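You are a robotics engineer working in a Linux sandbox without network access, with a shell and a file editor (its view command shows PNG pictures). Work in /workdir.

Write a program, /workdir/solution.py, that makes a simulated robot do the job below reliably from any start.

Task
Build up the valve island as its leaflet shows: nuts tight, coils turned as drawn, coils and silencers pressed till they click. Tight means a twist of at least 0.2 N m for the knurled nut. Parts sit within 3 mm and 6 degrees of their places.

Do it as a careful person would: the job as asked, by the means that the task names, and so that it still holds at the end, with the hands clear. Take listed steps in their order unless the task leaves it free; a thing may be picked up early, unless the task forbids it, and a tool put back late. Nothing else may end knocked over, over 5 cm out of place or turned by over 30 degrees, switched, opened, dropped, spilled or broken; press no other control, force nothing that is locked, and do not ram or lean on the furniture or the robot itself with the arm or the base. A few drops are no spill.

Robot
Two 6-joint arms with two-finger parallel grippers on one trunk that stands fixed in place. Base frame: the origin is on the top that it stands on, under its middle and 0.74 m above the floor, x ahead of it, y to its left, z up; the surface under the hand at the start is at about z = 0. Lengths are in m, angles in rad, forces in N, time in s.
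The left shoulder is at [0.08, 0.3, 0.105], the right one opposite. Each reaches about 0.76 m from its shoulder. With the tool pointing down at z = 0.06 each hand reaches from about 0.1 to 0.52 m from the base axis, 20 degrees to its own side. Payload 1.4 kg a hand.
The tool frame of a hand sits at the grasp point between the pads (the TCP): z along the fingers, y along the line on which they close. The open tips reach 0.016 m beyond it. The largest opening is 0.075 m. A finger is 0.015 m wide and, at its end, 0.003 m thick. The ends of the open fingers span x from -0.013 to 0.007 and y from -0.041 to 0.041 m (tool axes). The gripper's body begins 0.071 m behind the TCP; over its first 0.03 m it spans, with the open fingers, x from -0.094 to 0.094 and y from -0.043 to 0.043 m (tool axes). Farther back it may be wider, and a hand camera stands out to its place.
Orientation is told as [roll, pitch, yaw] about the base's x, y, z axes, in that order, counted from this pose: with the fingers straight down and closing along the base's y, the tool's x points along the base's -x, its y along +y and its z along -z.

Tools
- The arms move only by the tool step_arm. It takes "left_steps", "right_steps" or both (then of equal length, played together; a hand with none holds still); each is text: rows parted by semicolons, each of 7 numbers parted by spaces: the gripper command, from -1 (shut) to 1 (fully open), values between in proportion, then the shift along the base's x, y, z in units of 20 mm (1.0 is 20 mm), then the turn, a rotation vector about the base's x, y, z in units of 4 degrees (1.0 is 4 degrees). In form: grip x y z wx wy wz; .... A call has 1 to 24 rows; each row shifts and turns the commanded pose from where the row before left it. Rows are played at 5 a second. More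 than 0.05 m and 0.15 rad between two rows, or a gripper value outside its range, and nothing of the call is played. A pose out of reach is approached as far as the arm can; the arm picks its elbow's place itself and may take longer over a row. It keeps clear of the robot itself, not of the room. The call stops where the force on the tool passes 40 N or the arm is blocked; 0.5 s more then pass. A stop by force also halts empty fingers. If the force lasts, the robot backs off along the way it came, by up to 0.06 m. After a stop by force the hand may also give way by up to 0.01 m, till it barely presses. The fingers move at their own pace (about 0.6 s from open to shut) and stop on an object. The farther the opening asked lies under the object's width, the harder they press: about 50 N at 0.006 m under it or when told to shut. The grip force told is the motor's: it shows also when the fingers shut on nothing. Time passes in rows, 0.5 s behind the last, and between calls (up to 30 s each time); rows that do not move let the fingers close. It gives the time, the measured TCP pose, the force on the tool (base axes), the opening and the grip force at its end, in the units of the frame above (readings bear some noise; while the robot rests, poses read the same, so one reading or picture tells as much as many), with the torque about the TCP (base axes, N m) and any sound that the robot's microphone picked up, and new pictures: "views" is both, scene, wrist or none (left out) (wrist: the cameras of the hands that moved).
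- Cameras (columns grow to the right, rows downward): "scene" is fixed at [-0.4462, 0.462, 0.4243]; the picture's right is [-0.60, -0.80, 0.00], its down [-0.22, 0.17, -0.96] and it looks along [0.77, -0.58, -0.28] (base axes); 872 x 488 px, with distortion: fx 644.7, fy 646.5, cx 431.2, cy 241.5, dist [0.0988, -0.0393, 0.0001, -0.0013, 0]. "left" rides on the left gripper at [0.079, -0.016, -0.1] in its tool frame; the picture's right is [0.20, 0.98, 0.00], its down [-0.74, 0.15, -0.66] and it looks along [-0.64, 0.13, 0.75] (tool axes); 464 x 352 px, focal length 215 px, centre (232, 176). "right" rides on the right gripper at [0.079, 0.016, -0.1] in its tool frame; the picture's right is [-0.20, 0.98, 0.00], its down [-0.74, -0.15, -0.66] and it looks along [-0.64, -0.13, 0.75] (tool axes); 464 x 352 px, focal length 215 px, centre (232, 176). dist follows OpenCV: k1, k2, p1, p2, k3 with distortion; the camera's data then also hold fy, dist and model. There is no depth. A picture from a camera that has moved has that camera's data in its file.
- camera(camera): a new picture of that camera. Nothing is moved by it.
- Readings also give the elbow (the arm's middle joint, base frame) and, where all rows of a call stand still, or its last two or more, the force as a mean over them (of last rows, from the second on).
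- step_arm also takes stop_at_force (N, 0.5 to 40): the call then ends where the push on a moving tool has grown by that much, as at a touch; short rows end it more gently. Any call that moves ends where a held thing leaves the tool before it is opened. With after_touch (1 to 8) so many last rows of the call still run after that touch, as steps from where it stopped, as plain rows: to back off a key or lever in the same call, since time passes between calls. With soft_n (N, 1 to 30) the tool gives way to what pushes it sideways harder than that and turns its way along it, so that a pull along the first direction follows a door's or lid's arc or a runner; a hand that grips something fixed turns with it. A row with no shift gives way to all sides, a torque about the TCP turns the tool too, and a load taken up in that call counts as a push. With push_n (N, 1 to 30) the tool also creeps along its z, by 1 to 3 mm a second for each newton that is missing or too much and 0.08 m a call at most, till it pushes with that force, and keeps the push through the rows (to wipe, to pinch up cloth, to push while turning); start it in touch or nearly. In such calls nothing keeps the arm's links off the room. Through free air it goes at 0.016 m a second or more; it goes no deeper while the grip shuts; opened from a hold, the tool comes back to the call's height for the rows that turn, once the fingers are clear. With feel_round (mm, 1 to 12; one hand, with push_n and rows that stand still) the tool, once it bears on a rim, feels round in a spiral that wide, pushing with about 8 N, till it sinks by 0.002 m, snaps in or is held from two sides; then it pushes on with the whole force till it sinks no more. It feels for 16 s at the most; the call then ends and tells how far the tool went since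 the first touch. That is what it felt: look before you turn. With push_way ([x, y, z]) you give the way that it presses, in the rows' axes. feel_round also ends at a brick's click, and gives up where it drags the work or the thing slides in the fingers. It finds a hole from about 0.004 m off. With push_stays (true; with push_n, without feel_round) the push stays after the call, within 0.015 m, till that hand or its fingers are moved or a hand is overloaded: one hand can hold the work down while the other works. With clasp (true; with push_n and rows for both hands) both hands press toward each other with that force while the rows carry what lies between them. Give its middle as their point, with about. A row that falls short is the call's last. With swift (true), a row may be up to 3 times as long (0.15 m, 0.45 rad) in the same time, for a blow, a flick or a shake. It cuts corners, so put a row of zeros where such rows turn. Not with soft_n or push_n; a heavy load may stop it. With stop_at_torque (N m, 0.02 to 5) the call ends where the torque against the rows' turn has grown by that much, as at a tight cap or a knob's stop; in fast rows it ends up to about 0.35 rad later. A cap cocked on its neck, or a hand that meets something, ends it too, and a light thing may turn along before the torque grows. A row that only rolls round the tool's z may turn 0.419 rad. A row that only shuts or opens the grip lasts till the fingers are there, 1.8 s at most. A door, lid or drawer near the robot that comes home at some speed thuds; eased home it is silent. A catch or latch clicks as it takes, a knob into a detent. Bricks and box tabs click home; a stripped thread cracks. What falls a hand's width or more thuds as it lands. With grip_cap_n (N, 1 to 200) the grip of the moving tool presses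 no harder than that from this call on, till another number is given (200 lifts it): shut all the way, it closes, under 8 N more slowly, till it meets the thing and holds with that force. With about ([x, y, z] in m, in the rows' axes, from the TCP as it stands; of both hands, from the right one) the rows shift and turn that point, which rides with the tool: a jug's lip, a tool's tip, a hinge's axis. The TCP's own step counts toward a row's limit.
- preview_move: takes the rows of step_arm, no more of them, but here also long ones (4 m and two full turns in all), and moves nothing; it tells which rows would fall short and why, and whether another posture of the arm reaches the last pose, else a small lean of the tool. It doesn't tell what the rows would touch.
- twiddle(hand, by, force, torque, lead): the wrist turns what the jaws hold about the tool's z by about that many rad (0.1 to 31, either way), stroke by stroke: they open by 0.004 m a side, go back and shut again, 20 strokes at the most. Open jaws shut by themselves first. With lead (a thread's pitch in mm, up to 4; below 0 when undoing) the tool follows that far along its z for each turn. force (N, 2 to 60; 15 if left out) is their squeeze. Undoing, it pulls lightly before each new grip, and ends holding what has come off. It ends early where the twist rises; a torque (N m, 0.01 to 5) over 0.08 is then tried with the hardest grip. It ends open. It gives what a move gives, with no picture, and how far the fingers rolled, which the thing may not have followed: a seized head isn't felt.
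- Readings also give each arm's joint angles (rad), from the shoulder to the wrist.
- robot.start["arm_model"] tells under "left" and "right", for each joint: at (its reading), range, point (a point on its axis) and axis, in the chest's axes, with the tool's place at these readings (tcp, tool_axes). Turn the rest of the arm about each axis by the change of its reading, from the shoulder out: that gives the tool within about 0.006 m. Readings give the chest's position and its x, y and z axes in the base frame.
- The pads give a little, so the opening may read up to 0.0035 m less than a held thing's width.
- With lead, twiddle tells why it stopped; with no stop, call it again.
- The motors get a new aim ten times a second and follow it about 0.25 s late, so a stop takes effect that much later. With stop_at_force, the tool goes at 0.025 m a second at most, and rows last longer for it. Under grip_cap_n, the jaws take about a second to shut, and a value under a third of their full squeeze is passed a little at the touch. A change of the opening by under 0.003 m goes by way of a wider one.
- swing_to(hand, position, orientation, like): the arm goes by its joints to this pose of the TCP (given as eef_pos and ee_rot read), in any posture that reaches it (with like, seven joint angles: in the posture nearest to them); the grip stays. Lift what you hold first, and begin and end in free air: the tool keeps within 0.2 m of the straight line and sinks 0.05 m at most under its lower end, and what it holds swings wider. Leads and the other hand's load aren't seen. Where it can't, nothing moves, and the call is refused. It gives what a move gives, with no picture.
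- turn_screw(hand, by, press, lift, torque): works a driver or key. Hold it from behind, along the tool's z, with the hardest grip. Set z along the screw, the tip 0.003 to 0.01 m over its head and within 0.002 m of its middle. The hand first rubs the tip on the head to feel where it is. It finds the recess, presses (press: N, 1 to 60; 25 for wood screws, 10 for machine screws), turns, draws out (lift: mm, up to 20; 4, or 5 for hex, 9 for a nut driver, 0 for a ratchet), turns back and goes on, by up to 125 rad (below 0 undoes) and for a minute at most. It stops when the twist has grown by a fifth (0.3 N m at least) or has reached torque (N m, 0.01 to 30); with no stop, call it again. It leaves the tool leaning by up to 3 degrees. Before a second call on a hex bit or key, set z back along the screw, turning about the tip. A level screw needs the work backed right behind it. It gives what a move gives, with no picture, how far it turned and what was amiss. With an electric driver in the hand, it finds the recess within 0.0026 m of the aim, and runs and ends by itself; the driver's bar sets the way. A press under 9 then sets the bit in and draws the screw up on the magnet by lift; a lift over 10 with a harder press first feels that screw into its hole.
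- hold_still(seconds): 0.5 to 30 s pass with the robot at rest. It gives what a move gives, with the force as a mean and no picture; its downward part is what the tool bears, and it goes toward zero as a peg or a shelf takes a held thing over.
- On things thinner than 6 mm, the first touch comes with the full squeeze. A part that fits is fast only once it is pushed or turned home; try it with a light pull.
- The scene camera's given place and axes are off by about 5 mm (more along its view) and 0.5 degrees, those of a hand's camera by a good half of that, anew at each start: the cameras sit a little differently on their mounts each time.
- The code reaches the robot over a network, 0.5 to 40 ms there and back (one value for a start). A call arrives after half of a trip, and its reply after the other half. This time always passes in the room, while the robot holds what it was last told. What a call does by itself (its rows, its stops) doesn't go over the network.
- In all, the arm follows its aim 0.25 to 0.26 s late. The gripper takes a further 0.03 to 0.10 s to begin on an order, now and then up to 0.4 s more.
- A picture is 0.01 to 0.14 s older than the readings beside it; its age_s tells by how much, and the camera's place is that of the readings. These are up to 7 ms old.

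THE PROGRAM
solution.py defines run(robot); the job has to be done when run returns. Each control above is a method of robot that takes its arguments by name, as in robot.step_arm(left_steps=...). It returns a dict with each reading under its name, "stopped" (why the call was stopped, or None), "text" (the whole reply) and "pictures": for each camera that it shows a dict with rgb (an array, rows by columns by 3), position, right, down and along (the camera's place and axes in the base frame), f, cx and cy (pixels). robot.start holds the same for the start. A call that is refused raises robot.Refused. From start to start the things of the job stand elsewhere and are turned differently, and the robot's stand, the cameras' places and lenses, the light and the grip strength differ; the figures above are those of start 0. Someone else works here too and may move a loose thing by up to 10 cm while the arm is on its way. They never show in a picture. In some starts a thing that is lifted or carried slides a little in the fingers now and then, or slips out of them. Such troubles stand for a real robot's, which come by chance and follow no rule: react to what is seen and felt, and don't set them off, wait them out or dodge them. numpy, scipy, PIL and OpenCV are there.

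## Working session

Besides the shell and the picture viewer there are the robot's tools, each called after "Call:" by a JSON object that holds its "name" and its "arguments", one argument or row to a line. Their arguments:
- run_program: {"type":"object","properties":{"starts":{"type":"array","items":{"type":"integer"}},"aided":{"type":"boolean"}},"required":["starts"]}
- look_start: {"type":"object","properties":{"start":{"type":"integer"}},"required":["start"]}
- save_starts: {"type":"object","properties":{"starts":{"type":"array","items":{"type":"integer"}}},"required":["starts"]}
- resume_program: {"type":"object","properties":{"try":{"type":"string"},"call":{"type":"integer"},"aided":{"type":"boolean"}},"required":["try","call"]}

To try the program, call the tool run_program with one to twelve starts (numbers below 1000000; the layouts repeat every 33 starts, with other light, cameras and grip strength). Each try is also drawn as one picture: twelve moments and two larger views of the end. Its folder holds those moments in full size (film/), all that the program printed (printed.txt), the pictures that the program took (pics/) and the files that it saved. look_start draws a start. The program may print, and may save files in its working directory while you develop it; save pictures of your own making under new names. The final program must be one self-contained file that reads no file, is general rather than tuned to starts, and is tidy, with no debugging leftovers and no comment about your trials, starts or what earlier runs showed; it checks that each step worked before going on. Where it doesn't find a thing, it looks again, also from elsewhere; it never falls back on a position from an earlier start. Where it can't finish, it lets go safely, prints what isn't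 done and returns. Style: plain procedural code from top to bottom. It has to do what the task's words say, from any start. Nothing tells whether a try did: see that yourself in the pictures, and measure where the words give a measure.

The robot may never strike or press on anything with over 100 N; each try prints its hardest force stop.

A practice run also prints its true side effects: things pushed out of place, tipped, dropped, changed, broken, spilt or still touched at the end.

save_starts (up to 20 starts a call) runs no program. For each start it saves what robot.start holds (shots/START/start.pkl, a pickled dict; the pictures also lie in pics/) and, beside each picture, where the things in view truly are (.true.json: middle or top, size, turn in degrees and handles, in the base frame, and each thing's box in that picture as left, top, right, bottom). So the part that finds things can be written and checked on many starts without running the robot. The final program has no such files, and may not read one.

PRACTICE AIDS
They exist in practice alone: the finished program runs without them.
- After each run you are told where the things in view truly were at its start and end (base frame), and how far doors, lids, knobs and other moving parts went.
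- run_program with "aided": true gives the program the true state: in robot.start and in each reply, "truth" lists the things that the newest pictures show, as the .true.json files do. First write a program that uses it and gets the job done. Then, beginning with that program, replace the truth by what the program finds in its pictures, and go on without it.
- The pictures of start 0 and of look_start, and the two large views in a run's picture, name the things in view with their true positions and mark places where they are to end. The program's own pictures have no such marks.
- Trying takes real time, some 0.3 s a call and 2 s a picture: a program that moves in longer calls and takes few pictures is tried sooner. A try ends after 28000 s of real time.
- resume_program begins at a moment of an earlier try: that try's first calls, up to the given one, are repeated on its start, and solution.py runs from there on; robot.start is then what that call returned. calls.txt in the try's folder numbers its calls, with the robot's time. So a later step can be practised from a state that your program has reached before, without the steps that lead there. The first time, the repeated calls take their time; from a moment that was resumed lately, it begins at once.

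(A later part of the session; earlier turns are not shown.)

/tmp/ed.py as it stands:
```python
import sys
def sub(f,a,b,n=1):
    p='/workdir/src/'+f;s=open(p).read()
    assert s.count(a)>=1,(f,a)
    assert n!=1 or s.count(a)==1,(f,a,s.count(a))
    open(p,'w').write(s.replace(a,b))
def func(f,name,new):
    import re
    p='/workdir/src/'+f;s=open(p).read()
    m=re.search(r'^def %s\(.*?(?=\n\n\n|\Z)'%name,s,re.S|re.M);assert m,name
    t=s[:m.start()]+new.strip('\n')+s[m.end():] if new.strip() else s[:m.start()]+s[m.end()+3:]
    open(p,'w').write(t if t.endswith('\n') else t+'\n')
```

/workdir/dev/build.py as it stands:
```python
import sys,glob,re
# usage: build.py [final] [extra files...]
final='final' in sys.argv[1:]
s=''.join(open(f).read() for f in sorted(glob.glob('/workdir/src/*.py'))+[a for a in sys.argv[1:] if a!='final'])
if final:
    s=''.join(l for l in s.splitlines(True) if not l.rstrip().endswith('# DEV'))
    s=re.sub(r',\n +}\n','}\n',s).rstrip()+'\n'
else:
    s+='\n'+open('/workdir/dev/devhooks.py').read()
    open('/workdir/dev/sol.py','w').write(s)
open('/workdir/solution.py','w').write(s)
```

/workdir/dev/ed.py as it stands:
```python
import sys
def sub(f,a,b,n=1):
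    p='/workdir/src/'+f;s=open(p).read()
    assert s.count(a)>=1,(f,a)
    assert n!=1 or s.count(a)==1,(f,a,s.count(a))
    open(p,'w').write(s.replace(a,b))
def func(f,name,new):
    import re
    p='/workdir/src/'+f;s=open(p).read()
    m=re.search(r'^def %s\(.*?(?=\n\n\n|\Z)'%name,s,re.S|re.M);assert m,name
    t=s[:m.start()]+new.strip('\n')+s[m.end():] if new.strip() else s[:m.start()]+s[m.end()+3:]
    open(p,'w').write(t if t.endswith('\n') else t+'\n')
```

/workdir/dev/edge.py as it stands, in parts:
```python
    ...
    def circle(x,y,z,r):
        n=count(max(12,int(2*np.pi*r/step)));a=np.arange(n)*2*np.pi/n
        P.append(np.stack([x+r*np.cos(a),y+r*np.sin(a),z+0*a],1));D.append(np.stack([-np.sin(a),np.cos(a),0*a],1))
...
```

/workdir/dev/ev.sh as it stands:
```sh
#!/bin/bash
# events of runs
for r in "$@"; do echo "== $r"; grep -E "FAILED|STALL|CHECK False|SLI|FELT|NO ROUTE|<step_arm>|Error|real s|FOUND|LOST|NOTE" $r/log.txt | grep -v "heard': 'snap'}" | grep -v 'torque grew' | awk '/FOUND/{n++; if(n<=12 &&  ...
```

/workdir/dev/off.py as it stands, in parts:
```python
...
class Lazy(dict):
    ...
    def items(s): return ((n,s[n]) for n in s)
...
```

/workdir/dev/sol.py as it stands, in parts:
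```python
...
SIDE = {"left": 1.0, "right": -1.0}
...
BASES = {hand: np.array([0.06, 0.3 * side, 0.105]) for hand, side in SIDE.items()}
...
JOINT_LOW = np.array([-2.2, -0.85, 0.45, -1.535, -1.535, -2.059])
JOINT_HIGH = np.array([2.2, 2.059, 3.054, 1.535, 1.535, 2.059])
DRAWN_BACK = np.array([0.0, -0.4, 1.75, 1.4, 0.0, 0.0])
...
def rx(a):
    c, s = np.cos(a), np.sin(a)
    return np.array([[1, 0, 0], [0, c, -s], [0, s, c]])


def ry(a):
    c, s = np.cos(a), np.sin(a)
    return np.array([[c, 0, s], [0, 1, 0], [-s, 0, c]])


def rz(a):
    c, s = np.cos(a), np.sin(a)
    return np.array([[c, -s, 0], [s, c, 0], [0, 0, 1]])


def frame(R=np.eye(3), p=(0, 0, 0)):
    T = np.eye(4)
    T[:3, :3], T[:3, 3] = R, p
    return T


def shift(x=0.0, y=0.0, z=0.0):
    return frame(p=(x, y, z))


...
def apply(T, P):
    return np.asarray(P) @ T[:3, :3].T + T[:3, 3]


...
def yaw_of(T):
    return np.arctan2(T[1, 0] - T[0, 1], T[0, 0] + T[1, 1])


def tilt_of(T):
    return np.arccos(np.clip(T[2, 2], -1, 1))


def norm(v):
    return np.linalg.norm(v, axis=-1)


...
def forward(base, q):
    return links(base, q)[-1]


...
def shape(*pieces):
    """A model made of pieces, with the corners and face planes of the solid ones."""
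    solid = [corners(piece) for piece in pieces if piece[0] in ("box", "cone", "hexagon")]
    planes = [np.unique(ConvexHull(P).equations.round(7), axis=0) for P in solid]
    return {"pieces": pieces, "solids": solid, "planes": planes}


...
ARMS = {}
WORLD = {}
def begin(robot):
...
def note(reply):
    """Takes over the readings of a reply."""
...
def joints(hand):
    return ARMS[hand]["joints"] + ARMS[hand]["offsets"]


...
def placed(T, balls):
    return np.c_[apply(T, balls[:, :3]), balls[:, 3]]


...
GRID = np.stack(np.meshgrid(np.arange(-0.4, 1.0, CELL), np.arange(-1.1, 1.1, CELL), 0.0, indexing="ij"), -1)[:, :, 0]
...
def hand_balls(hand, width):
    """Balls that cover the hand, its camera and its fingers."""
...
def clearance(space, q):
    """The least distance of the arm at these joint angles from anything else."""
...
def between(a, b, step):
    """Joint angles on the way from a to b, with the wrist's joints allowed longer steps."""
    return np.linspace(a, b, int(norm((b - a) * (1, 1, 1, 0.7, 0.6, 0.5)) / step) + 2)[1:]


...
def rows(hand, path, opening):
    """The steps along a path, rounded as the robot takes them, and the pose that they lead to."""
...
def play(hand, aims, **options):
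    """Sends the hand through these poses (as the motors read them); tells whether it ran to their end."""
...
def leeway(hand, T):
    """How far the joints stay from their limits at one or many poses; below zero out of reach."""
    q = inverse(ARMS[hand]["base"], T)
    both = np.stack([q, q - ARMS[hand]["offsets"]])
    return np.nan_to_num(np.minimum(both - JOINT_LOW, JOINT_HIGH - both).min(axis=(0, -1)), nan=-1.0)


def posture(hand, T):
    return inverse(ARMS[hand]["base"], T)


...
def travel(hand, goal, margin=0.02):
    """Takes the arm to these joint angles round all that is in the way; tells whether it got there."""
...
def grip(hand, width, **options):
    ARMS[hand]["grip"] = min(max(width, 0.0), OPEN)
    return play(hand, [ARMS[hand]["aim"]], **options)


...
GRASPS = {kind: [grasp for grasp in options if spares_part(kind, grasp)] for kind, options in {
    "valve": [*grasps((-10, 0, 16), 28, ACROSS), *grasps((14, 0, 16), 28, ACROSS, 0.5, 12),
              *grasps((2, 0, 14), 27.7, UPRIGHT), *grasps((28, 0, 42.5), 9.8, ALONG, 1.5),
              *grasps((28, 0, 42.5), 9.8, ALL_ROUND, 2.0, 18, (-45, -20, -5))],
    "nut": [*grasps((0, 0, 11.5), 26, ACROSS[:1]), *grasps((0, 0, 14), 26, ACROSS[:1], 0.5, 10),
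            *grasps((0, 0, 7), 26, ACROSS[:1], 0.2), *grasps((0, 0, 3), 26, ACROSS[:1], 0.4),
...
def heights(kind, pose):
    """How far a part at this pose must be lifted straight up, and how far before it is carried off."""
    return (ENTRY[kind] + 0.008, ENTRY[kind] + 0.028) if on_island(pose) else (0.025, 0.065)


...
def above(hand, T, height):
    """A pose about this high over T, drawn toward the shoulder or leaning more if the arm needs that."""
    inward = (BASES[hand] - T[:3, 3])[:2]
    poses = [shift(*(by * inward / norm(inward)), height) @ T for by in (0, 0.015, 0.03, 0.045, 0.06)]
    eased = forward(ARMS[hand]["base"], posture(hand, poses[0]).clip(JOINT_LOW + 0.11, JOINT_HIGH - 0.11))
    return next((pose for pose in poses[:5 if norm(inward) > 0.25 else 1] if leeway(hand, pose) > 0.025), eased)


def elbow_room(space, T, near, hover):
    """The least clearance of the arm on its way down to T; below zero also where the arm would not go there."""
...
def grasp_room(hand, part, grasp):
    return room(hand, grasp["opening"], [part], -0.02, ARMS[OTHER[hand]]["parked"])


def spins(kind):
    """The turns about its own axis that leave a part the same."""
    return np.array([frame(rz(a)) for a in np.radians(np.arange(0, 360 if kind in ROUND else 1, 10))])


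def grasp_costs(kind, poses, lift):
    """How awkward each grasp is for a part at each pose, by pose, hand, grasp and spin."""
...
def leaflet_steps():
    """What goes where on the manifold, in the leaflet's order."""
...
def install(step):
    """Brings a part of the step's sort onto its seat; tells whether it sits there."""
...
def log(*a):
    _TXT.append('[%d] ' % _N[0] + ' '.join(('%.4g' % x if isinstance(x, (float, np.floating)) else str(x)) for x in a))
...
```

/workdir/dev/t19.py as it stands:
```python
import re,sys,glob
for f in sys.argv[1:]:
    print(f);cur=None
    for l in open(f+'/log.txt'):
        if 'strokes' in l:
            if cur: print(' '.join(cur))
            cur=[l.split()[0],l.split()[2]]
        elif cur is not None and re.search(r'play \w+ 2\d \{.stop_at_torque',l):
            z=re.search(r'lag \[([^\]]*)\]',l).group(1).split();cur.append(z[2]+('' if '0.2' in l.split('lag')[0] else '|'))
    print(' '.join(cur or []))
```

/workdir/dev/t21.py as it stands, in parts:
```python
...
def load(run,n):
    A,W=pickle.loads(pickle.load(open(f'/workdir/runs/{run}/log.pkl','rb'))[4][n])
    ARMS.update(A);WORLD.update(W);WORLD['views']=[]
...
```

```bash
cd /workdir; N=14 dev/ev.sh runs/020_start* | cut -c1-150 | head -90; python3 dev/t19.py runs/020_start5 runs/020_start12 | cut -c1-200
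```

```text
== runs/020_start10
[484]    <step_arm> {'stopped': 'stopped in row 17 (right hand): the held thing left the tool; the commanded pose is now the measured one'}
[484]   SLIPPED [ 262.55 -415.81  123.55]
[485]   PUT FAILED
[491] FOUND grey coil [ 237.4  -414.08   12.66] tilt 0.09928 5.024 0.6349
[556]   SLID
[626]   SLID
[630]   SLID
[637] real s 653.4 cpu 76.27
== runs/020_start11
[603]   SLID
[607]   SLID
[615] real s 630.4 cpu 73.04
== runs/020_start12
[605] real s 602.1 cpu 69.17
== runs/020_start13
[672]   SLID
[679] real s 649.4 cpu 78.1
== runs/020_start4
[381] NOTE no move nut of the red valve [('loose', array([ 143.93, -316.3 ,    7.69]))]
[381] real s 458.9 cpu 62.41
== runs/020_start5
[502]    <step_arm> {'stopped': "stopped in row 6 (right hand): the force on the tool changed by as much as was asked; the commanded pose now lies on 
[503]   STALL [-1.1  0.3 21.6 -0.1 -0.2  0.1] [-0.91  0.16  1.38]
[553]    <step_arm> {'stopped': "stopped in row 7 (right hand): the force on the tool changed by as much as was asked; the commanded pose now lies on 
[554]   STALL [-1.2 -0.2 21.2  0.2  0.1 -0. ] [-1.2   0.21  1.84]
[626] real s 636.1 cpu 74.98
== runs/020_start6
[633]   SLID
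[642]    <step_arm> {'stopped': "stopped in row 8 (left hand): the force on the tool changed by as much as was asked; the commanded pose now lies on t
[643]   STALL [ 1.5 -0.2 13.  -0.1 -1.1  0.1] [ 2.47  0.71 -5.66]
[651]    <step_arm> {'stopped': "stopped in row 8 (left hand): the force on the tool changed by as much as was asked; the commanded pose now lies on t
[652]   STALL [-0.8  0.  11.4 -0.2  0.4  0.3] [ 0.48  0.14 -1.12]
[662]    <step_arm> {'stopped': "stopped in row 7 (left hand): the force on the tool changed by as much as was asked; the commanded pose now lies on t
[663]   FELT [ 3.5 -1.  -4.9 -0.3 -0.7 -0.2] snap
[689]   SLID
[701] real s 709.1 cpu 96.03
== runs/020_start8
[946]   SLID
[1044]   SLID
[1054]   CHECK False
[1062]    <step_arm> {'heard': 'pop'}
[1065]   SLID
[1080] real s 835.7 cpu 94.02
runs/020_start5
[201] right -1.2 -0.6| -1.1 -0.5| -1.3 -0.5| -1.3 -1.2| -1.1 -0.9| -1.1 -1.| -1.2 -1.| -1. -0.1| -0.9 -1.| -0.8 -0.2| -1.1 -0.5| -2.3
[292] right -0.8 0.1| -1. -0.2| -0.8 -0.7| -1.2 -0.4| -0.8 -0.5| -1. 0.| -0.8 -0.8| -1.1 -0.5| -0.7 -0.4| -1. -0.6| -0.4 -0.1| -1.6 2.4
[391] right -1.2 -1.| -1.1 -1.| -1. -0.7| -1.4 -0.4| -1.1 -0.1| -0.8 -0.7| -1.2 -0.3| -1.2 -0.2| -0.6 -0.6| -1.3 -0.4| -1.5 -0.7| -2.1 2.3
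runs/020_start12
[225] left -0.4 -0.7| -0.5 -2.2| -1.1 -1.| -0.3 -1.2| -0.3 -1.5| -0.6 -1.5| -0.7 -0.7| -0.6 -0.| 0. -0.8| -0.4 -1.1| -0.8 -1.8| -2.4 1.5
[319] left -0.3 0.5| 0.7 -0.4| 0.6 0.2| 0.2 0.| 0.3 -0.1| 0.5 0.4| -0. 0.2| 0.2 -0.5| -0. 0.2| 0.2 0.2| 0.3 0.8| -1.1
[409] left 0.1 0.2| 0.3 -0.1| 0.3 -0.1| -0.1 -1.2| -0.7 -0.4| 0.4 -0.6| 0.6 -1.| -0.5 -0.6| 0.2 -0.2| 0.1 0.3| -0. 0.4| -1.5
```

```bash
cd /workdir/dev; cat > t33.py <<'E'
from t21 import *
np.set_printoptions(precision=3,suppress=True,linewidth=200)
st,L,A,W,S=pickle.load(open('/workdir/runs/020_start4/log.pkl','rb'))
ARMS.update(A);WORLD.update(W)
print([(n,name) for n,name,kw,r in L[-3:]], sum(name=='preview_move' for n,name,kw,r in L))
part=[p for p in WORLD['parts'] if p['kind']=='nut' and p['state']=='loose'][0]
near,hover=heights('nut',part['pose']);c=grasp_costs('nut',part['pose'][None],near)[0];out=[]
for h,g,s in np.argwhere(np.isfinite(c)):
    hand=list(SIDE)[h];G=GRASPS['nut'][g];T=part['pose']@spins('nut')[s]@G['pose'];sp=grasp_room(hand,part,G)
    poses=np.array([above(hand,T,hover),shift(z=near)@T,T])
    out.append((elbow_room(sp,T,near,hover),hand,G['opening'],round(np.degrees(tilt_of(T))),round(np.degrees(yaw_of(T))),np.array([clearance(sp,q) for q in posture(hand,poses)]),leeway(hand,poses)))
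print(len(out))
for o in sorted(out,key=lambda o:-o[5][1:].min())[:12]: print(*o)
E
OMP_NUM_THREADS=1 timeout 200 python3 t33.py
```

```text
[(379, 'preview_move'), (380, 'step_arm'), (381, 'preview_move')] 5
283
-0.005013371668320742 right 0.036 38 -70 [-0.005  0.007  0.01 ] [0.049 0.237 0.359]
-0.004160046070305033 right 0.036 38 -60 [-0.004  0.013  0.006] [0.043 0.228 0.347]
-0.005147515654644275 right 0.036 30 -60 [-0.005  0.007  0.004] [0.066 0.253 0.377]
-0.00294081174880826 right 0.036 38 -50 [-0.003  0.011  0.002] [0.038 0.22  0.337]
-0.0066322822881183935 right 0.036 23 -60 [-0.007  0.001  0.004] [0.086 0.272 0.398]
-0.0065070393960484155 right 0.036 30 -70 [-0.007  0.001  0.01 ] [0.067 0.257 0.383]
-0.006168493367730676 right 0.036 38 -80 [-0.006  0.     0.012] [0.054 0.245 0.371]
-0.0021436137176736036 right 0.036 37 -40 [-0.001  0.006 -0.002] [0.033 0.213 0.328]
-0.003234788533145773 right 0.036 30 -50 [-0.003  0.008 -0.002] [0.063 0.248 0.37 ]
-0.005839320335258774 right 0.036 15 -50 [-0.006  0.001 -0.003] [0.108 0.289 0.414]
-0.0066845622987255285 right 0.044 15 -50 [-0.007  0.002 -0.004] [0.119 0.301 0.427]
-0.004202566986540188 right 0.036 23 -50 [-0.004  0.005 -0.004] [0.087 0.271 0.397]
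```

```bash
cd /workdir/dev; cat > /tmp/e.py <<'E'
from ed import *
func('70_plan.py','above','''
def above(hand, T, height):
    """A pose about this high over T: farther out by the arm's foot, drawn in or leaning more where it can't reach."""
    inward = (BASES[hand] - T[:3, 3])[:2]
    steps = (0, 0.015, 0.03, 0.045, 0.06) if norm(inward) > 0.25 else [min(0.0, norm(inward) - 0.14)]
    poses = [shift(*(by * inward / norm(inward)), height) @ T for by in steps]
    eased = forward(ARMS[hand]["base"], posture(hand, poses[0]).clip(JOINT_LOW + 0.11, JOINT_HIGH - 0.11))
    return next((pose for pose in poses if leeway(hand, pose) > 0.025), eased)
''')
E
PYTHONPATH=. python3 /tmp/e.py; python3 build.py; OMP_NUM_THREADS=1 timeout 200 python3 t33.py | head -8
cat > resume.py <<'E'


def run(robot):
    import pickle
    st, L, A, W, S = pickle.load(open('/workdir/runs/%s/log.pkl' % _RESUME[0], 'rb'))
    if _RESUME[1] in S: A, W = pickle.loads(S[_RESUME[1]])
    ARMS.update(A); WORLD.update(W); WORLD['robot'] = robot; WORLD['views'] = []
    for k, v in (('strays', []),): WORLD.setdefault(k, v)
    _bare = WORLD['bare']; _map = map_table
    def _m():
        o = WORLD['open']; _map(); WORLD['bare'] |= _bare; WORLD['open'] = o
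    globals()['map_table'] = _m
    note([r for n, _, _, r in L if n <= _RESUME[1] and 'left_eef_pos' in r][-1])
    steps = [s for s in leaflet_steps() if not any(p['state'] == 'placed' and np.allclose(p['seat'], s['seat']) for p in WORLD['parts'])][:_RESUME[2]]
    while steps and install(steps[0]):
        steps.pop(0)
    print('left', [s['name'] for s in steps])
E
cat > res.sh <<'E'
#!/bin/bash
# res.sh RUN CALL NSTEPS [extra]: builds a program that goes on from that call (a MOVE line's call, or the end)
echo "_RESUME=('$1',$2,$3)" > /tmp/r.py; shift 3; python3 /workdir/dev/build.py /workdir/dev/resume.py /tmp/r.py "$@"
E
chmod +x res.sh; ./res.sh 020_start4 380 1
```

```text
[(379, 'preview_move'), (380, 'step_arm'), (381, 'preview_move')] 5
283
0.006945434258221875 right 0.036 38 -70 [0.036 0.007 0.01 ] [0.066 0.237 0.359]
0.006299005069582461 right 0.036 38 -60 [0.035 0.013 0.006] [0.045 0.228 0.347]
0.004057898473776897 right 0.036 30 -60 [0.037 0.007 0.004] [0.093 0.253 0.377]
0.0021412683422681322 right 0.036 38 -50 [0.034 0.011 0.002] [0.028 0.22  0.337]
0.001180466720387803 right 0.036 23 -60 [0.039 0.001 0.004] [0.139 0.272 0.398]
0.0008944826508599443 right 0.036 30 -70 [0.038 0.001 0.01 ] [0.109 0.257 0.383]
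```

Call:
{"name": "resume_program", "arguments": {
  "try": "020_start4",
  "call": 380,
  "aided": true
}}

```text
start 4: the program ran to its end; ended at 1031 s after 102 calls; force stops 0; side effects: none; picture: runs/021_start4/film.png
truly, at the start (base frame, m): blue valve middle [0.126, -0.082, 0.026], turned 99.0 degrees; yellow valve middle [0.258, 0.134, 0.026], turned -106.0 degrees; red valve middle [0.136, 0.164, 0.026], turned -29.0 degrees; knurled nut middle [0.353, -0.304, 0.008], turned -150.0 degrees; solenoid coil middle [0.4, -0.2, 0.013], turned -43.0 degrees; knurled nut middle [0.145, -0.314, 0.008], turned 57.0 degrees; solenoid coil middle [0.177, -0.192, 0.013], turned -14.0 degrees; knurled nut middle [0.219, -0.357, 0.008], turned -6.0 degrees; solenoid coil middle [0.355, -0.421, 0.013], turned -122.0 degrees; silencer middle [0.396, 0.02, 0.022], turned -162.0 degrees; silencer stand middle [0.365, 0.155, 0.009], turned -90.0 degrees; leaflet middle [0.559, -0.056, 0.133], turned -91.0 degrees; notebook middle [0.64, 0.4, 0.007], turned -82.0 degrees
truly, at the end (base frame, m): blue valve middle [0.29, -0.021, 0.058], turned -91.0 degrees; yellow valve middle [0.29, -0.07, 0.058], turned -90.0 degrees; red valve middle [0.29, -0.121, 0.058], turned -91.0 degrees; knurled nut middle [0.276, -0.02, 0.068], turned -99.0 degrees; solenoid coil middle [0.4, -0.2, 0.013], turned -43.0 degrees; knurled nut middle [0.276, -0.12, 0.068], turned -95.0 degrees; solenoid coil middle [0.177, -0.192, 0.013], turned -14.0 degrees; knurled nut middle [0.276, -0.07, 0.068], turned 161.0 degrees; solenoid coil middle [0.355, -0.421, 0.013], turned -122.0 degrees; silencer middle [0.396, 0.02, 0.022], turned -162.0 degrees; silencer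 stand middle [0.365, 0.155, 0.009], turned -90.0 degrees; leaflet middle [0.559, -0.056, 0.133], turned -91.0 degrees
left []
```

```bash
cd /workdir/dev; cat > t34.py <<'E'
import json,glob,pickle,numpy as np,cv2,re
P={}
def add(s,T):
    for t in T:
        k=t['name'].split()[-1]
        if k in('valve','nut','coil','silencer'): P.setdefault(s%33,{})[tuple(np.round(t['centre'],2))]=(k,t['centre'],t['yaw'],t['tilt'])
for f in glob.glob('../shots/*/pics/*.true.json'):
    d=json.load(open(f));d=d if isinstance(d,list) else next(v for v in d.values() if isinstance(v,list))
    add(int(f.split('/')[2]),d)
for r in glob.glob('../runs/01[489]_*')+glob.glob('../runs/020_*'):
    st,L,A,W,S=pickle.load(open(r+'/log.pkl','rb'))
    for n,_,_,x in L[:80]: add(int(r.split('start')[1]),x.get('truth') or [])
im=np.full((520,1000,3),255,np.uint8);px=lambda x,y:(int(500-y*650),int(480-x*650))
for y in(-.3,.3): cv2.rectangle(im,px(.024,y-.1),px(.096,y+.1),(0,0,0));cv2.circle(im,px(.06,y),int(.038*650),(0,0,0));cv2.circle(im,px(.06,y),int(.5*650),(200,200,200))
cv2.circle(im,px(0,0),int(.052*650),(0,0,0))
col=dict(valve=(255,0,0),nut=(0,160,0),coil=(0,0,0),silencer=(0,140,255))
for s,D in P.items():
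    for k,c,yaw,tilt in D.values():
        cv2.circle(im,px(*c[:2]),4,col[k],-1 if tilt<20 else 1)
        if tilt>20: print('lying',s,k,c,tilt)
print({s:len(D) for s,D in sorted(P.items())})
pickle.dump(P,open('layouts.pkl','wb'));cv2.imwrite('/tmp/m.png',im)
E
timeout 300 python3 t34.py
```

```text
lying 4 silencer [0.084, 0.146, 0.009] 97
{0: 11, 1: 11, 2: 11, 3: 11, 4: 11, 5: 11, 6: 11, 7: 11, 8: 11, 9: 11, 10: 11, 11: 11, 12: 11, 13: 11, 14: 11, 15: 11, 16: 11, 17: 10, 18: 11, 19: 9}
```

View /tmp/m.png

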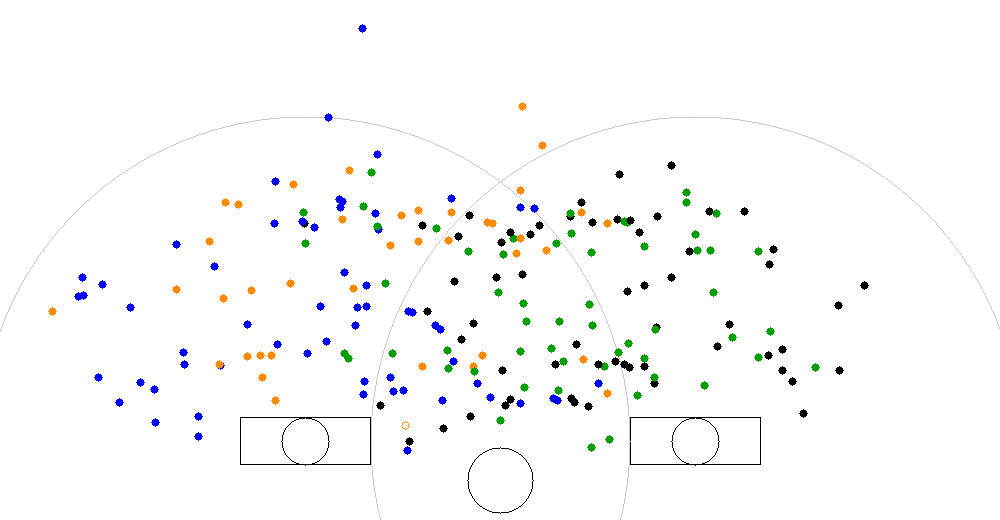

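```bash
cd /workdir/dev; python3 build.py
```

```text
(no output)
```

Call:
{"name": "run_program", "arguments": {
  "starts": [37,7,9,14,15,16,17,18,19],
  "aided": true
}}

```text
start 37: the program ran to its end; ended at 1397 s after 693 calls; force stops 0; side effects: none; picture: runs/022_start37/film.png
truly, at the start (base frame, m): yellow valve middle [0.258, 0.134, 0.026], turned -106.0 degrees; red valve middle [0.136, 0.164, 0.026], turned -29.0 degrees; knurled nut middle [0.353, -0.304, 0.008], turned -150.0 degrees; solenoid coil middle [0.4, -0.2, 0.013], turned -43.0 degrees; knurled nut middle [0.145, -0.314, 0.008], turned 57.0 degrees; solenoid coil middle [0.177, -0.192, 0.013], turned -14.0 degrees; knurled nut middle [0.219, -0.357, 0.008], turned -6.0 degrees; solenoid coil middle [0.355, -0.421, 0.013], turned -122.0 degrees; silencer middle [0.396, 0.02, 0.022], turned -162.0 degrees; silencer middle [0.084, 0.146, 0.009], turned -153.0 degrees; silencer stand middle [0.365, 0.155, 0.009], turned -90.0 degrees; leaflet middle [0.559, -0.056, 0.133], turned -91.0 degrees; notebook middle [0.64, 0.4, 0.007], turned -82.0 degrees
truly, at the end (base frame, m): blue valve middle [0.29, -0.02, 0.058], turned -91.0 degrees; yellow valve middle [0.29, -0.07, 0.058], turned -91.0 degrees; red valve middle [0.29, -0.12, 0.058], turned -90.0 degrees; knurled nut middle [0.276, -0.02, 0.068], turned -99.0 degrees; solenoid coil middle [0.326, -0.071, 0.073], turned -90.0 degrees; knurled nut middle [0.276, -0.12, 0.068], turned -105.0 degrees; solenoid coil middle [0.326, -0.12, 0.073], turned -90.0 degrees; knurled nut middle [0.276, -0.07, 0.068], turned 163.0 degrees; solenoid coil middle [0.326, -0.021, 0.073], turned -90.0 degrees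; silencer middle [0.29, -0.164, 0.043], turned -19.0 degrees; leaflet middle [0.559, -0.056, 0.133], turned -91.0 degrees
The valve island is built.

start 7: the program ran to its end; ended at 1409 s after 766 calls; force stops 0; side effects: none; picture: runs/022_start7/film.png
truly, at the start (base frame, m): blue valve middle [0.067, 0.464, 0.026], turned 38.0 degrees; yellow valve middle [0.284, 0.641, 0.026], turned 4.0 degrees; red valve middle [0.388, 0.285, 0.026], turned 19.0 degrees; knurled nut middle [0.39, 0.189, 0.008], turned 46.0 degrees; solenoid coil middle [0.377, -0.047, 0.013], turned -67.0 degrees; knurled nut middle [0.238, -0.142, 0.008], turned 114.0 degrees; solenoid coil middle [0.375, 0.064, 0.013], turned -73.0 degrees; knurled nut middle [0.183, -0.097, 0.008], turned -51.0 degrees; solenoid coil middle [0.08, 0.087, 0.013], turned 30.0 degrees; silencer middle [0.158, 0.366, 0.022], turned 108.0 degrees; silencer middle [0.292, 0.382, 0.022], turned 38.0 degrees; leaflet middle [0.552, 0.288, 0.133], turned -93.0 degrees; silencer stand middle [0.315, 0.455, 0.009], turned -90.0 degrees
truly, at the end (base frame, m): blue valve middle [0.24, 0.28, 0.058], turned -90.0 degrees; yellow valve middle [0.24, 0.23, 0.058], turned -90.0 degrees; red valve middle [0.24, 0.18, 0.058], turned -90.0 degrees; knurled nut middle [0.226, 0.28, 0.068], turned 124.0 degrees; solenoid coil middle [0.276, 0.28, 0.073], turned -91.0 degrees; knurled nut middle [0.226, 0.18, 0.068], turned 24.0 degrees; solenoid coil middle [0.276, 0.23, 0.073], turned -90.0 degrees; knurled nut middle [0.226, 0.23, 0.068], turned 77.0 degrees; solenoid coil middle [0.276, 0.18, 0.073], turned -90.0 degrees; silencer middle [0.24, 0.324, 0.043], turned -22.0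 degrees; silencer stand middle [0.315, 0.455, 0.009], turned -90.0 degrees; leaflet middle [0.552, 0.288, 0.133], turned -93.0 degrees
Not done: right silencer

start 9: the program ran to its end; ended at 1445 s after 1267 calls; force stops 0; side effects: none; picture: runs/022_start9/film.png
truly, at the start (base frame, m): blue valve middle [0.267, 0.205, 0.026], turned -99.0 degrees; yellow valve middle [0.195, 0.296, 0.026], turned 73.0 degrees; red valve middle [0.394, 0.347, 0.026], turned 171.0 degrees; knurled nut middle [0.379, -0.11, 0.008], turned -50.0 degrees; solenoid coil middle [0.401, -0.181, 0.013], turned -57.0 degrees; knurled nut middle [0.232, -0.239, 0.008], turned -76.0 degrees; solenoid coil middle [0.173, -0.199, 0.013], turned 64.0 degrees; solenoid coil middle [0.191, -0.413, 0.013], turned -109.0 degrees; silencer middle [0.175, 0.041, 0.022], turned 65.0 degrees; silencer middle [0.476, 0.231, 0.022], turned -29.0 degrees; silencer stand middle [0.365, 0.205, 0.009], turned -90.0 degrees; leaflet middle [0.591, -0.126, 0.133], turned -97.0 degrees; notebook middle [0.64, 0.45, 0.007], turned -82.0 degrees
truly, at the end (base frame, m): blue valve middle [0.29, 0.03, 0.058], turned -90.0 degrees; yellow valve middle [0.29, -0.021, 0.058], turned -90.0 degrees; red valve middle [0.29, -0.07, 0.058], turned -90.0 degrees; knurled nut middle [0.276, -0.02, 0.068], turned 141.0 degrees; solenoid coil middle [0.326, 0.03, 0.073], turned -90.0 degrees; knurled nut middle [0.276, 0.03, 0.068], turned 41.0 degrees; solenoid coil middle [0.326, -0.021, 0.073], turned -90.0 degrees; knurled nut middle [0.276, -0.07, 0.068], turned 53.0 degrees; solenoid coil middle [0.326, -0.07, 0.073], turned -90.0 degrees; silencer middle [0.29, 0.074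, 0.043], turned 85.0 degrees; silencer middle [0.29, -0.114, 0.043], turned -59.0 degrees; silencer stand middle [0.365, 0.205, 0.009], turned -90.0 degrees; leaflet middle [0.591, -0.126, 0.133], turned -97.0 degrees
The valve island is built.

start 14: the program ran to its end; ended at 1417 s after 706 calls; force stops 0; side effects: none; picture: runs/022_start14/film.png
truly, at the start (base frame, m): blue valve middle [0.148, 0.034, 0.026], turned 122.0 degrees; yellow valve middle [0.459, 0.345, 0.026], turned -161.0 degrees; red valve middle [0.209, 0.343, 0.026], turned 138.0 degrees; knurled nut middle [0.377, -0.301, 0.008], turned 127.0 degrees; solenoid coil middle [0.484, -0.264, 0.013], turned -15.0 degrees; knurled nut middle [0.35, -0.14, 0.008], turned 42.0 degrees; solenoid coil middle [0.29, -0.196, 0.013], turned -137.0 degrees; knurled nut middle [0.289, -0.328, 0.008], turned -13.0 degrees; solenoid coil middle [0.12, -0.114, 0.013], turned 128.0 degrees; silencer middle [0.175, 0.119, 0.022], turned 93.0 degrees; silencer middle [0.294, 0.226, 0.022], turned 104.0 degrees; silencer stand middle [0.365, 0.255, 0.009], turned -90.0 degrees; leaflet middle [0.558, 0.013, 0.133], turned -82.0 degrees; notebook middle [0.64, 0.5, 0.007], turned -82.0 degrees
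truly, at the end (base frame, m): blue valve middle [0.29, 0.08, 0.058], turned -90.0 degrees; yellow valve middle [0.29, 0.03, 0.058], turned -90.0 degrees; red valve middle [0.29, -0.02, 0.058], turned -90.0 degrees; knurled nut middle [0.276, 0.03, 0.068], turned 175.0 degrees; solenoid coil middle [0.326, -0.02, 0.073], turned -90.0 degrees; knurled nut middle [0.276, -0.02, 0.068], turned 58.0 degrees; solenoid coil middle [0.326, 0.03, 0.073], turned -90.0 degrees; knurled nut middle [0.276, 0.08, 0.068], turned -171.0 degrees; solenoid coil middle [0.326, 0.081, 0.073], turned -90.0 degrees; silencer middle [0.29, -0.064, 0.043], turned -116.0 degrees; silencer middle [0.29, 0.124, 0.043], turned -106.0 degrees; silencer stand middle [0.365, 0.255, 0.009], turned -90.0 degrees; leaflet middle [0.558, 0.013, 0.133], turned -82.0 degrees
The valve island is built.

start 15: the program ran to its end; ended at 1141 s after 631 calls; force stops 0; side effects: none; picture: runs/022_start15/film.png
truly, at the start (base frame, m): blue valve middle [0.183, 0.071, 0.026], turned -129.0 degrees; yellow valve middle [0.432, 0.247, 0.026], turned -55.0 degrees; red valve middle [0.123, -0.089, 0.026], turned 72.0 degrees; knurled nut middle [0.41, -0.108, 0.008], turned -25.0 degrees; solenoid coil middle [0.413, -0.376, 0.013], turned -110.0 degrees; knurled nut middle [0.13, -0.211, 0.008], turned 36.0 degrees; solenoid coil middle [0.205, -0.335, 0.013], turned -92.0 degrees; knurled nut middle [0.352, -0.397, 0.008], turned 92.0 degrees; solenoid coil middle [0.151, -0.45, 0.013], turned 159.0 degrees; silencer middle [0.395, 0.012, 0.022], turned -13.0 degrees; silencer middle [0.394, -0.166, 0.022], turned 44.0 degrees; silencer stand middle [0.365, 0.105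, 0.009], turned -90.0 degrees; notebook middle [0.64, 0.35, 0.007], turned -82.0 degrees; leaflet middle [0.61, -0.056, 0.133], turned -80.0 degrees
truly, at the end (base frame, m): blue valve middle [0.29, -0.07, 0.058], turned -90.0 degrees; yellow valve middle [0.29, -0.12, 0.058], turned -90.0 degrees; red valve middle [0.29, -0.17, 0.058], turned -90.0 degrees; knurled nut middle [0.276, -0.12, 0.068], turned 172.0 degrees; solenoid coil middle [0.326, -0.07, 0.073], turned -90.0 degrees; knurled nut middle [0.276, -0.17, 0.068], turned -30.0 degrees; solenoid coil middle [0.326, -0.17, 0.073], turned -90.0 degrees; knurled nut middle [0.276, -0.07, 0.068], turned -34.0 degrees; solenoid coil middle [0.326, -0.119, 0.073], turned -90.0 degrees; silencer middle [0.29, -0.214, 0.043], turned 167.0 degrees; silencer middle [0.29, -0.026, 0.043], turned -136.0 degrees; silencer stand middle [0.365, 0.105, 0.009], turned -90.0 degrees; leaflet middle [0.61, -0.056, 0.133], turned -80.0 degrees; notebook middle [0.64, 0.35, 0.007], turned -82.0 degrees
The valve island is built.

start 16: the program ran to its end; ended at 1196 s after 626 calls; force stops 0; side effects: none; picture: runs/022_start16/film.png
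truly, at the start (base frame, m): blue valve middle [0.089, 0.53, 0.026], turned 133.0 degrees; yellow valve middle [0.301, 0.612, 0.026], turned -109.0 degrees; red valve middle [0.397, 0.304, 0.026], turned 157.0 degrees; knurled nut middle [0.171, 0.08, 0.008], turned -132.0 degrees; solenoid coil middle [0.124, -0.016, 0.013], turned -37.0 degrees; knurled nut middle [0.421, 0.21, 0.008], turned -119.0 degrees; solenoid coil middle [0.305, 0.07, 0.013], turned -65.0 degrees; knurled nut middle [0.347, -0.006, 0.008], turned 104.0 degrees; solenoid coil middle [0.407, 0.047, 0.013], turned 103.0 degrees; silencer middle [0.424, 0.402, 0.022], turned -82.0 degrees; silencer middle [0.259, 0.689, 0.022], turned -118.0 degrees; leaflet middle [0.609, 0.292, 0.133], turned -100.0 degrees; silencer stand middle [0.365, 0.505, 0.009], turned -90.0 degrees
truly, at the end (base frame, m): blue valve middle [0.29, 0.33, 0.058], turned -90.0 degrees; yellow valve middle [0.29, 0.28, 0.058], turned -90.0 degrees; red valve middle [0.29, 0.23, 0.058], turned -90.0 degrees; knurled nut middle [0.276, 0.33, 0.068], turned 7.0 degrees; solenoid coil middle [0.326, 0.28, 0.073], turned -90.0 degrees; knurled nut middle [0.276, 0.28, 0.068], turned -42.0 degrees; solenoid coil middle [0.326, 0.329, 0.073], turned -90.0 degrees; knurled nut middle [0.276, 0.23, 0.068], turned -109.0 degrees; solenoid coil middle [0.326, 0.23, 0.073], turned -90.0 degrees; silencer middle [0.29, 0.374, 0.043], turned -112.0 degrees; silencer middle [0.29, 0.186, 0.043], turned -48.0 degrees; silencer stand middle [0.365, 0.505, 0.009], turned -90.0 degrees; leaflet middle [0.609, 0.292, 0.133], turned -100.0 degrees
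The valve island is built.

start 17: the program ran to its end; ended at 301 s after 157 calls; force stops 0; side effects: none; picture: runs/022_start17/film.png
truly, at the start (base frame, m): blue valve middle [0.098, 0.464, 0.026], turned 100.0 degrees; yellow valve middle [0.329, 0.439, 0.026], turned -167.0 degrees; red valve middle [0.132, 0.21, 0.026], turned 31.0 degrees; knurled nut middle [0.352, 0.048, 0.008], turned -42.0 degrees; solenoid coil middle [0.234, -0.241, 0.013], turned -26.0 degrees; solenoid coil middle [0.098, 0.046, 0.013], turned -19.0 degrees; knurled nut middle [0.143, -0.037, 0.008], turned 161.0 degrees; solenoid coil middle [0.381, -0.214, 0.013], turned -98.0 degrees; silencer middle [0.361, 0.169, 0.022], turned -97.0 degrees; silencer middle [0.367, 0.125, 0.022], turned 37.0 degrees; silencer stand middle [0.315, 0.305, 0.009], turned -90.0 degrees; leaflet middle [0.53, 0.098, 0.133], turned -87.0 degrees; notebook middle [0.59, 0.55, 0.007], turned -82.0 degrees
truly, at the end (base frame, m): blue valve middle [0.24, 0.13, 0.058], turned -90.0 degrees; yellow valve middle [0.24, 0.08, 0.058], turned -90.0 degrees; red valve middle [0.132, 0.21, 0.026], turned 31.0 degrees; knurled nut middle [0.352, 0.048, 0.008], turned -42.0 degrees; solenoid coil middle [0.234, -0.241, 0.013], turned -26.0 degrees; knurled nut middle [0.277, -0.105, 0.008], turned 173.0 degrees; solenoid coil middle [0.098, 0.046, 0.013], turned -19.0 degrees; knurled nut middle [0.143, -0.037, 0.008], turned 161.0 degrees; solenoid coil middle [0.381, -0.214, 0.013], turned -98.0 degrees; silencer middle [0.367, 0.125, 0.022], turned 37.0 degrees; silencer stand middle [0.315, 0.305, 0.009], turned -90.0 degrees; leaflet middle [0.53, 0.098, 0.133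], turned -87.0 degrees
Not done: red valve, nut of the blue valve, nut of the yellow valve, nut of the red valve, coil of the blue valve, coil of the yellow valve, coil of the red valve, left silencer, right silencer

start 18: the program ran to its end; ended at 1394 s after 745 calls; force stops 0; side effects: none; picture: runs/022_start18/film.png
truly, at the start (base frame, m): blue valve middle [0.267, 0.276, 0.026], turned -155.0 degrees; yellow valve middle [0.045, 0.143, 0.026], turned -72.0 degrees; red valve middle [0.433, 0.074, 0.026], turned -79.0 degrees; knurled nut middle [0.198, -0.032, 0.008], turned 51.0 degrees; solenoid coil middle [0.178, -0.151, 0.013], turned 42.0 degrees; knurled nut middle [0.27, -0.138, 0.008], turned 21.0 degrees; solenoid coil middle [0.312, -0.264, 0.013], turned -119.0 degrees; knurled nut middle [0.167, 0.039, 0.008], turned 32.0 degrees; solenoid coil middle [0.427, -0.126, 0.013], turned -39.0 degrees; silencer middle [0.454, 0.317, 0.022], turned -145.0 degrees; silencer middle [0.367, 0.447, 0.022], turned 144.0 degrees; silencer stand middle [0.365, 0.255, 0.009], turned -90.0 degrees; leaflet middle [0.607, 0.109, 0.133], turned -86.0 degrees; notebook middle [0.64, 0.5, 0.007], turned -82.0 degrees
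truly, at the end (base frame, m): blue valve middle [0.29, 0.081, 0.058], turned -90.0 degrees; yellow valve middle [0.29, 0.03, 0.058], turned -90.0 degrees; red valve middle [0.29, -0.02, 0.058], turned -90.0 degrees; knurled nut middle [0.276, 0.03, 0.068], turned 28.0 degrees; solenoid coil middle [0.326, 0.03, 0.073], turned -90.0 degrees; knurled nut middle [0.276, -0.02, 0.068], turned 9.0 degrees; solenoid coil middle [0.326, -0.02, 0.073], turned -90.0 degrees; silencer middle [0.29, -0.064, 0.043], turned -15.0 degrees; silencer stand middle [0.365, 0.255, 0.009], turned -90.0 degrees; leaflet middle [0.607, 0.109, 0.133], turned -86.0 degrees
The valve island is built.

start 19: the program ran to its end; ended at 1302 s after 680 calls; force stops 0; side effects: none; picture: runs/022_start19/film.png
truly, at the start (base frame, m): blue valve middle [0.137, 0.149, 0.026], turned 146.0 degrees; yellow valve middle [0.213, 0.267, 0.026], turned -68.0 degrees; red valve middle [0.41, 0.191, 0.026], turned -45.0 degrees; solenoid coil middle [0.169, -0.434, 0.013], turned -1.0 degrees; knurled nut middle [0.364, -0.087, 0.008], turned 35.0 degrees; solenoid coil middle [0.351, -0.292, 0.013], turned 117.0 degrees; solenoid coil middle [0.148, -0.237, 0.013], turned 68.0 degrees; silencer middle [0.368, 0.079, 0.022], turned -123.0 degrees; silencer middle [0.349, -0.026, 0.022], turned -76.0 degrees; silencer stand middle [0.315, 0.155, 0.009], turned -90.0 degrees; leaflet middle [0.561, -0.134, 0.133], turned -86.0 degrees; notebook middle [0.59, 0.4, 0.007], turned -82.0 degrees
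truly, at the end (base frame, m): blue valve middle [0.24, -0.02, 0.058], turned -90.0 degrees; yellow valve middle [0.24, -0.07, 0.058], turned -90.0 degrees; red valve middle [0.24, -0.12, 0.058], turned -90.0 degrees; knurled nut middle [0.226, -0.07, 0.068], turned -124.0 degrees; solenoid coil middle [0.276, -0.02, 0.073], turned -90.0 degrees; knurled nut middle [0.226, -0.12, 0.068], turned 64.0 degrees; solenoid coil middle [0.276, -0.07, 0.073], turned -90.0 degrees; knurled nut middle [0.226, -0.02, 0.068], turned -140.0 degrees; solenoid coil middle [0.276, -0.12, 0.073], turned -90.0 degrees; silencer middle [0.24, 0.024, 0.043], turned -143.0 degrees; silencer middle [0.24, -0.164, 0.043], turned -57.0 degrees; silencer stand middle [0.315, 0.155, 0.009], turned -90.0 degrees; leaflet middle [0.561, -0.134, 0.133], turned -86.0 degrees; notebook middle [0.59, 0.4, 0.007], turned -82.0 degrees
The valve island is built.
```

```bash
cd /workdir; N=12 dev/ev.sh runs/022_start* | sed -E "s/'stopped': .stopped in row//; s/the force on the tool changed.*/force stop/; s/; the commanded.*//" | cut -c1-140 | head -90
```

```text
== runs/022_start14
[177]   CHECK False
[691]    <step_arm> { 6 (right hand): force stop
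[692]   STALL [-0.7 -1.1 10.  -0.2  0.2 -0.1] [-0.6   0.09  0.99]
[706] real s 963.9 cpu 75.2
== runs/022_start15
[631] real s 790.2 cpu 65.31
== runs/022_start16
[626] real s 846.2 cpu 68.49
== runs/022_start17
[157] NOTE no move red valve [('loose', array([133.94, 215.33,  24.92]))]
[157] real s 226.7 cpu 33.88
== runs/022_start18
[419]   SLIPPED [ 272.14 -123.64   90.32]
[420]   PUT FAILED
[424] FOUND grey nut [ 301.48 -193.06    7.97] tilt 180 5.608 0.8785
[464]   PICK FAILED
[569]   SLIPPED [ 300.44 -260.36   85.11]
[570]   PICK FAILED
[574] FOUND grey coil [ 300.84 -251.87   13.07] tilt 90.09 7.853 0.9882
[660]   SLID
[719]   CHECK False
[729]    <step_arm> {'heard': 'pop'}
[732]   SLID
[745] real s 957.1 cpu 84.25
== runs/022_start19
[680] real s 900.9 cpu 76.92
== runs/022_start37
[182]   SLID
[573]   SLID
[584]   PICK FAILED
[665] FOUND yellow silencer [ 86.13 142.69   8.85] tilt 94.88 4.28 0.7746
[693] real s 959.9 cpu 96.43
== runs/022_start7
[453]    <step_arm> { 2 (left hand): the held thing left the tool
[453]   SLIPPED [368.32  59.71  56.5 ]
[454]   PICK FAILED
[458] FOUND grey coil [373.83  62.01  13.36] tilt 0.02671 8.605 0.9612
[537]   SLIPPED [83.89 78.29 92.02]
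[538]   PICK FAILED
[542] FOUND grey coil [80.22 49.98 13.89] tilt 90.01 3.966 0.7647
[674]   SLIPPED [241.61 138.15  98.69]
[675]   PUT FAILED
[757] FOUND yellow silencer [100.81 209.74   8.85] tilt 94.88 3.485 0.8249
[766] NOTE no move right silencer [('loose', array([100.81, 209.74,   8.85]))]
[766] real s 949.3 cpu 84.57
== runs/022_start9
[677]   PICK FAILED
[769]   PICK FAILED
[992]   SLID
[1267] real s 1070 cpu 78.4
```

```bash
cd /workdir/dev; cat > exp12.py <<'E'


def run(robot):
    import pickle
    begin(robot)
    WORLD["open"] = np.ones(GRID.shape[:2])
    for hand in SIDE:
        play(hand, [forward(BASES[hand], q) for q in between(joints(hand), DRAWN_BACK, 0.06)])
    travel("right", DRAWN_BACK + (-0.8, 0, 0, 0, 0, 0))
    rng, out, hand = np.random.default_rng(0), [], "left"
    arm = ARMS[hand]
    for opening in (0.0, 0.028, 0.046):
        grip(hand, opening)
        balls = hand_balls(hand, opening)
        for name, lo, hi, count in (("own", (.024, .2, 0), (.096, .4, .06), 150), ("other", (.024, -.4, 0), (.096, -.2, .06), 40), ("pole", (-.035, -.035, 0), (.035, .035, .1), 50)):
            def gap(T):
                P = apply(T, balls[:, :3])
                return (norm(np.maximum(np.subtract(lo, P), P - hi).clip(0)) - balls[:, 3]).min()
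            travel(hand, DRAWN_BACK + (0 if name == "own" else -0.7, 0, 0, 0, 0, 0))
            done = 0
            for _ in range(20000):
                R = rz(rng.uniform(-np.pi, np.pi)) @ ry(rng.uniform(-1.1, 0.7)) @ rx(rng.normal(0, 0.25) * rng.integers(2))
                p = rng.uniform(lo, hi) * (1, 1, 0) + (0, 0, rng.uniform(0.012, 0.04))
                a = rng.uniform(-1.8, 1.8); d = np.array([np.cos(a), np.sin(a), 0]) if rng.uniform() < 0.85 else np.array([0, 0, 1.0])
                T = frame(R, p)
                while gap(T) < 0.055: T[:3, 3] += 0.005 * d
                path = np.array([shift(*(-0.003 * k * d)) @ T for k in range(22)])
                if leeway(hand, path).min() < 0.03 or placed(T, balls)[:, 2].min() < 0: continue
                way = [forward(BASES[hand], q) for q in np.linspace(joints(hand), posture(hand, T), 4)[1:-1]]
                text = robot.preview_move(**rows(hand, [arm["aim"]] + way + list(path), opening)[0])["text"]
                out.append((name, arm["width"], path, text)); done += 1
                if done == count: break
    pickle.dump(out, open("keepout.pkl", "wb"))
E
python3 build.py exp12.py
```

```text
(no output)
```

Call:
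{"name": "run_program", "arguments": {
  "starts": [17],
  "aided": true
}}

```text
start 17: the program ran to its end; ended at 51 s after 735 calls; force stops 0; side effects: none; picture: runs/023_start17/film.png
truly, at the start (base frame, m): blue valve middle [0.098, 0.464, 0.026], turned 100.0 degrees; yellow valve middle [0.329, 0.439, 0.026], turned -167.0 degrees; red valve middle [0.132, 0.21, 0.026], turned 31.0 degrees; knurled nut middle [0.352, 0.048, 0.008], turned -42.0 degrees; solenoid coil middle [0.234, -0.241, 0.013], turned -26.0 degrees; solenoid coil middle [0.098, 0.046, 0.013], turned -19.0 degrees; knurled nut middle [0.143, -0.037, 0.008], turned 161.0 degrees; solenoid coil middle [0.381, -0.214, 0.013], turned -98.0 degrees; silencer middle [0.361, 0.169, 0.022], turned -97.0 degrees; silencer middle [0.367, 0.125, 0.022], turned 37.0 degrees; silencer stand middle [0.315, 0.305, 0.009], turned -90.0 degrees; leaflet middle [0.53, 0.098, 0.133], turned -87.0 degrees; notebook middle [0.59, 0.55, 0.007], turned -82.0 degrees
truly, at the end (base frame, m): blue valve middle [0.098, 0.464, 0.026], turned 100.0 degrees; yellow valve middle [0.329, 0.439, 0.026], turned -167.0 degrees; red valve middle [0.132, 0.21, 0.026], turned 31.0 degrees; knurled nut middle [0.352, 0.048, 0.008], turned -42.0 degrees; solenoid coil middle [0.234, -0.241, 0.013], turned -26.0 degrees; knurled nut middle [0.277, -0.105, 0.008], turned 173.0 degrees; solenoid coil middle [0.098, 0.046, 0.013], turned -19.0 degrees; knurled nut middle [0.143, -0.037, 0.008], turned 161.0 degrees; solenoid coil middle [0.381, -0.214, 0.013], turned -98.0 degrees; silencer middle [0.361, 0.169, 0.022], turned -97.0 degrees; silencer middle [0.367, 0.125, 0.022],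 turned 37.0 degrees; silencer stand middle [0.315, 0.305, 0.009], turned -90.0 degrees; leaflet middle [0.53, 0.098, 0.133], turned -87.0 degrees
```

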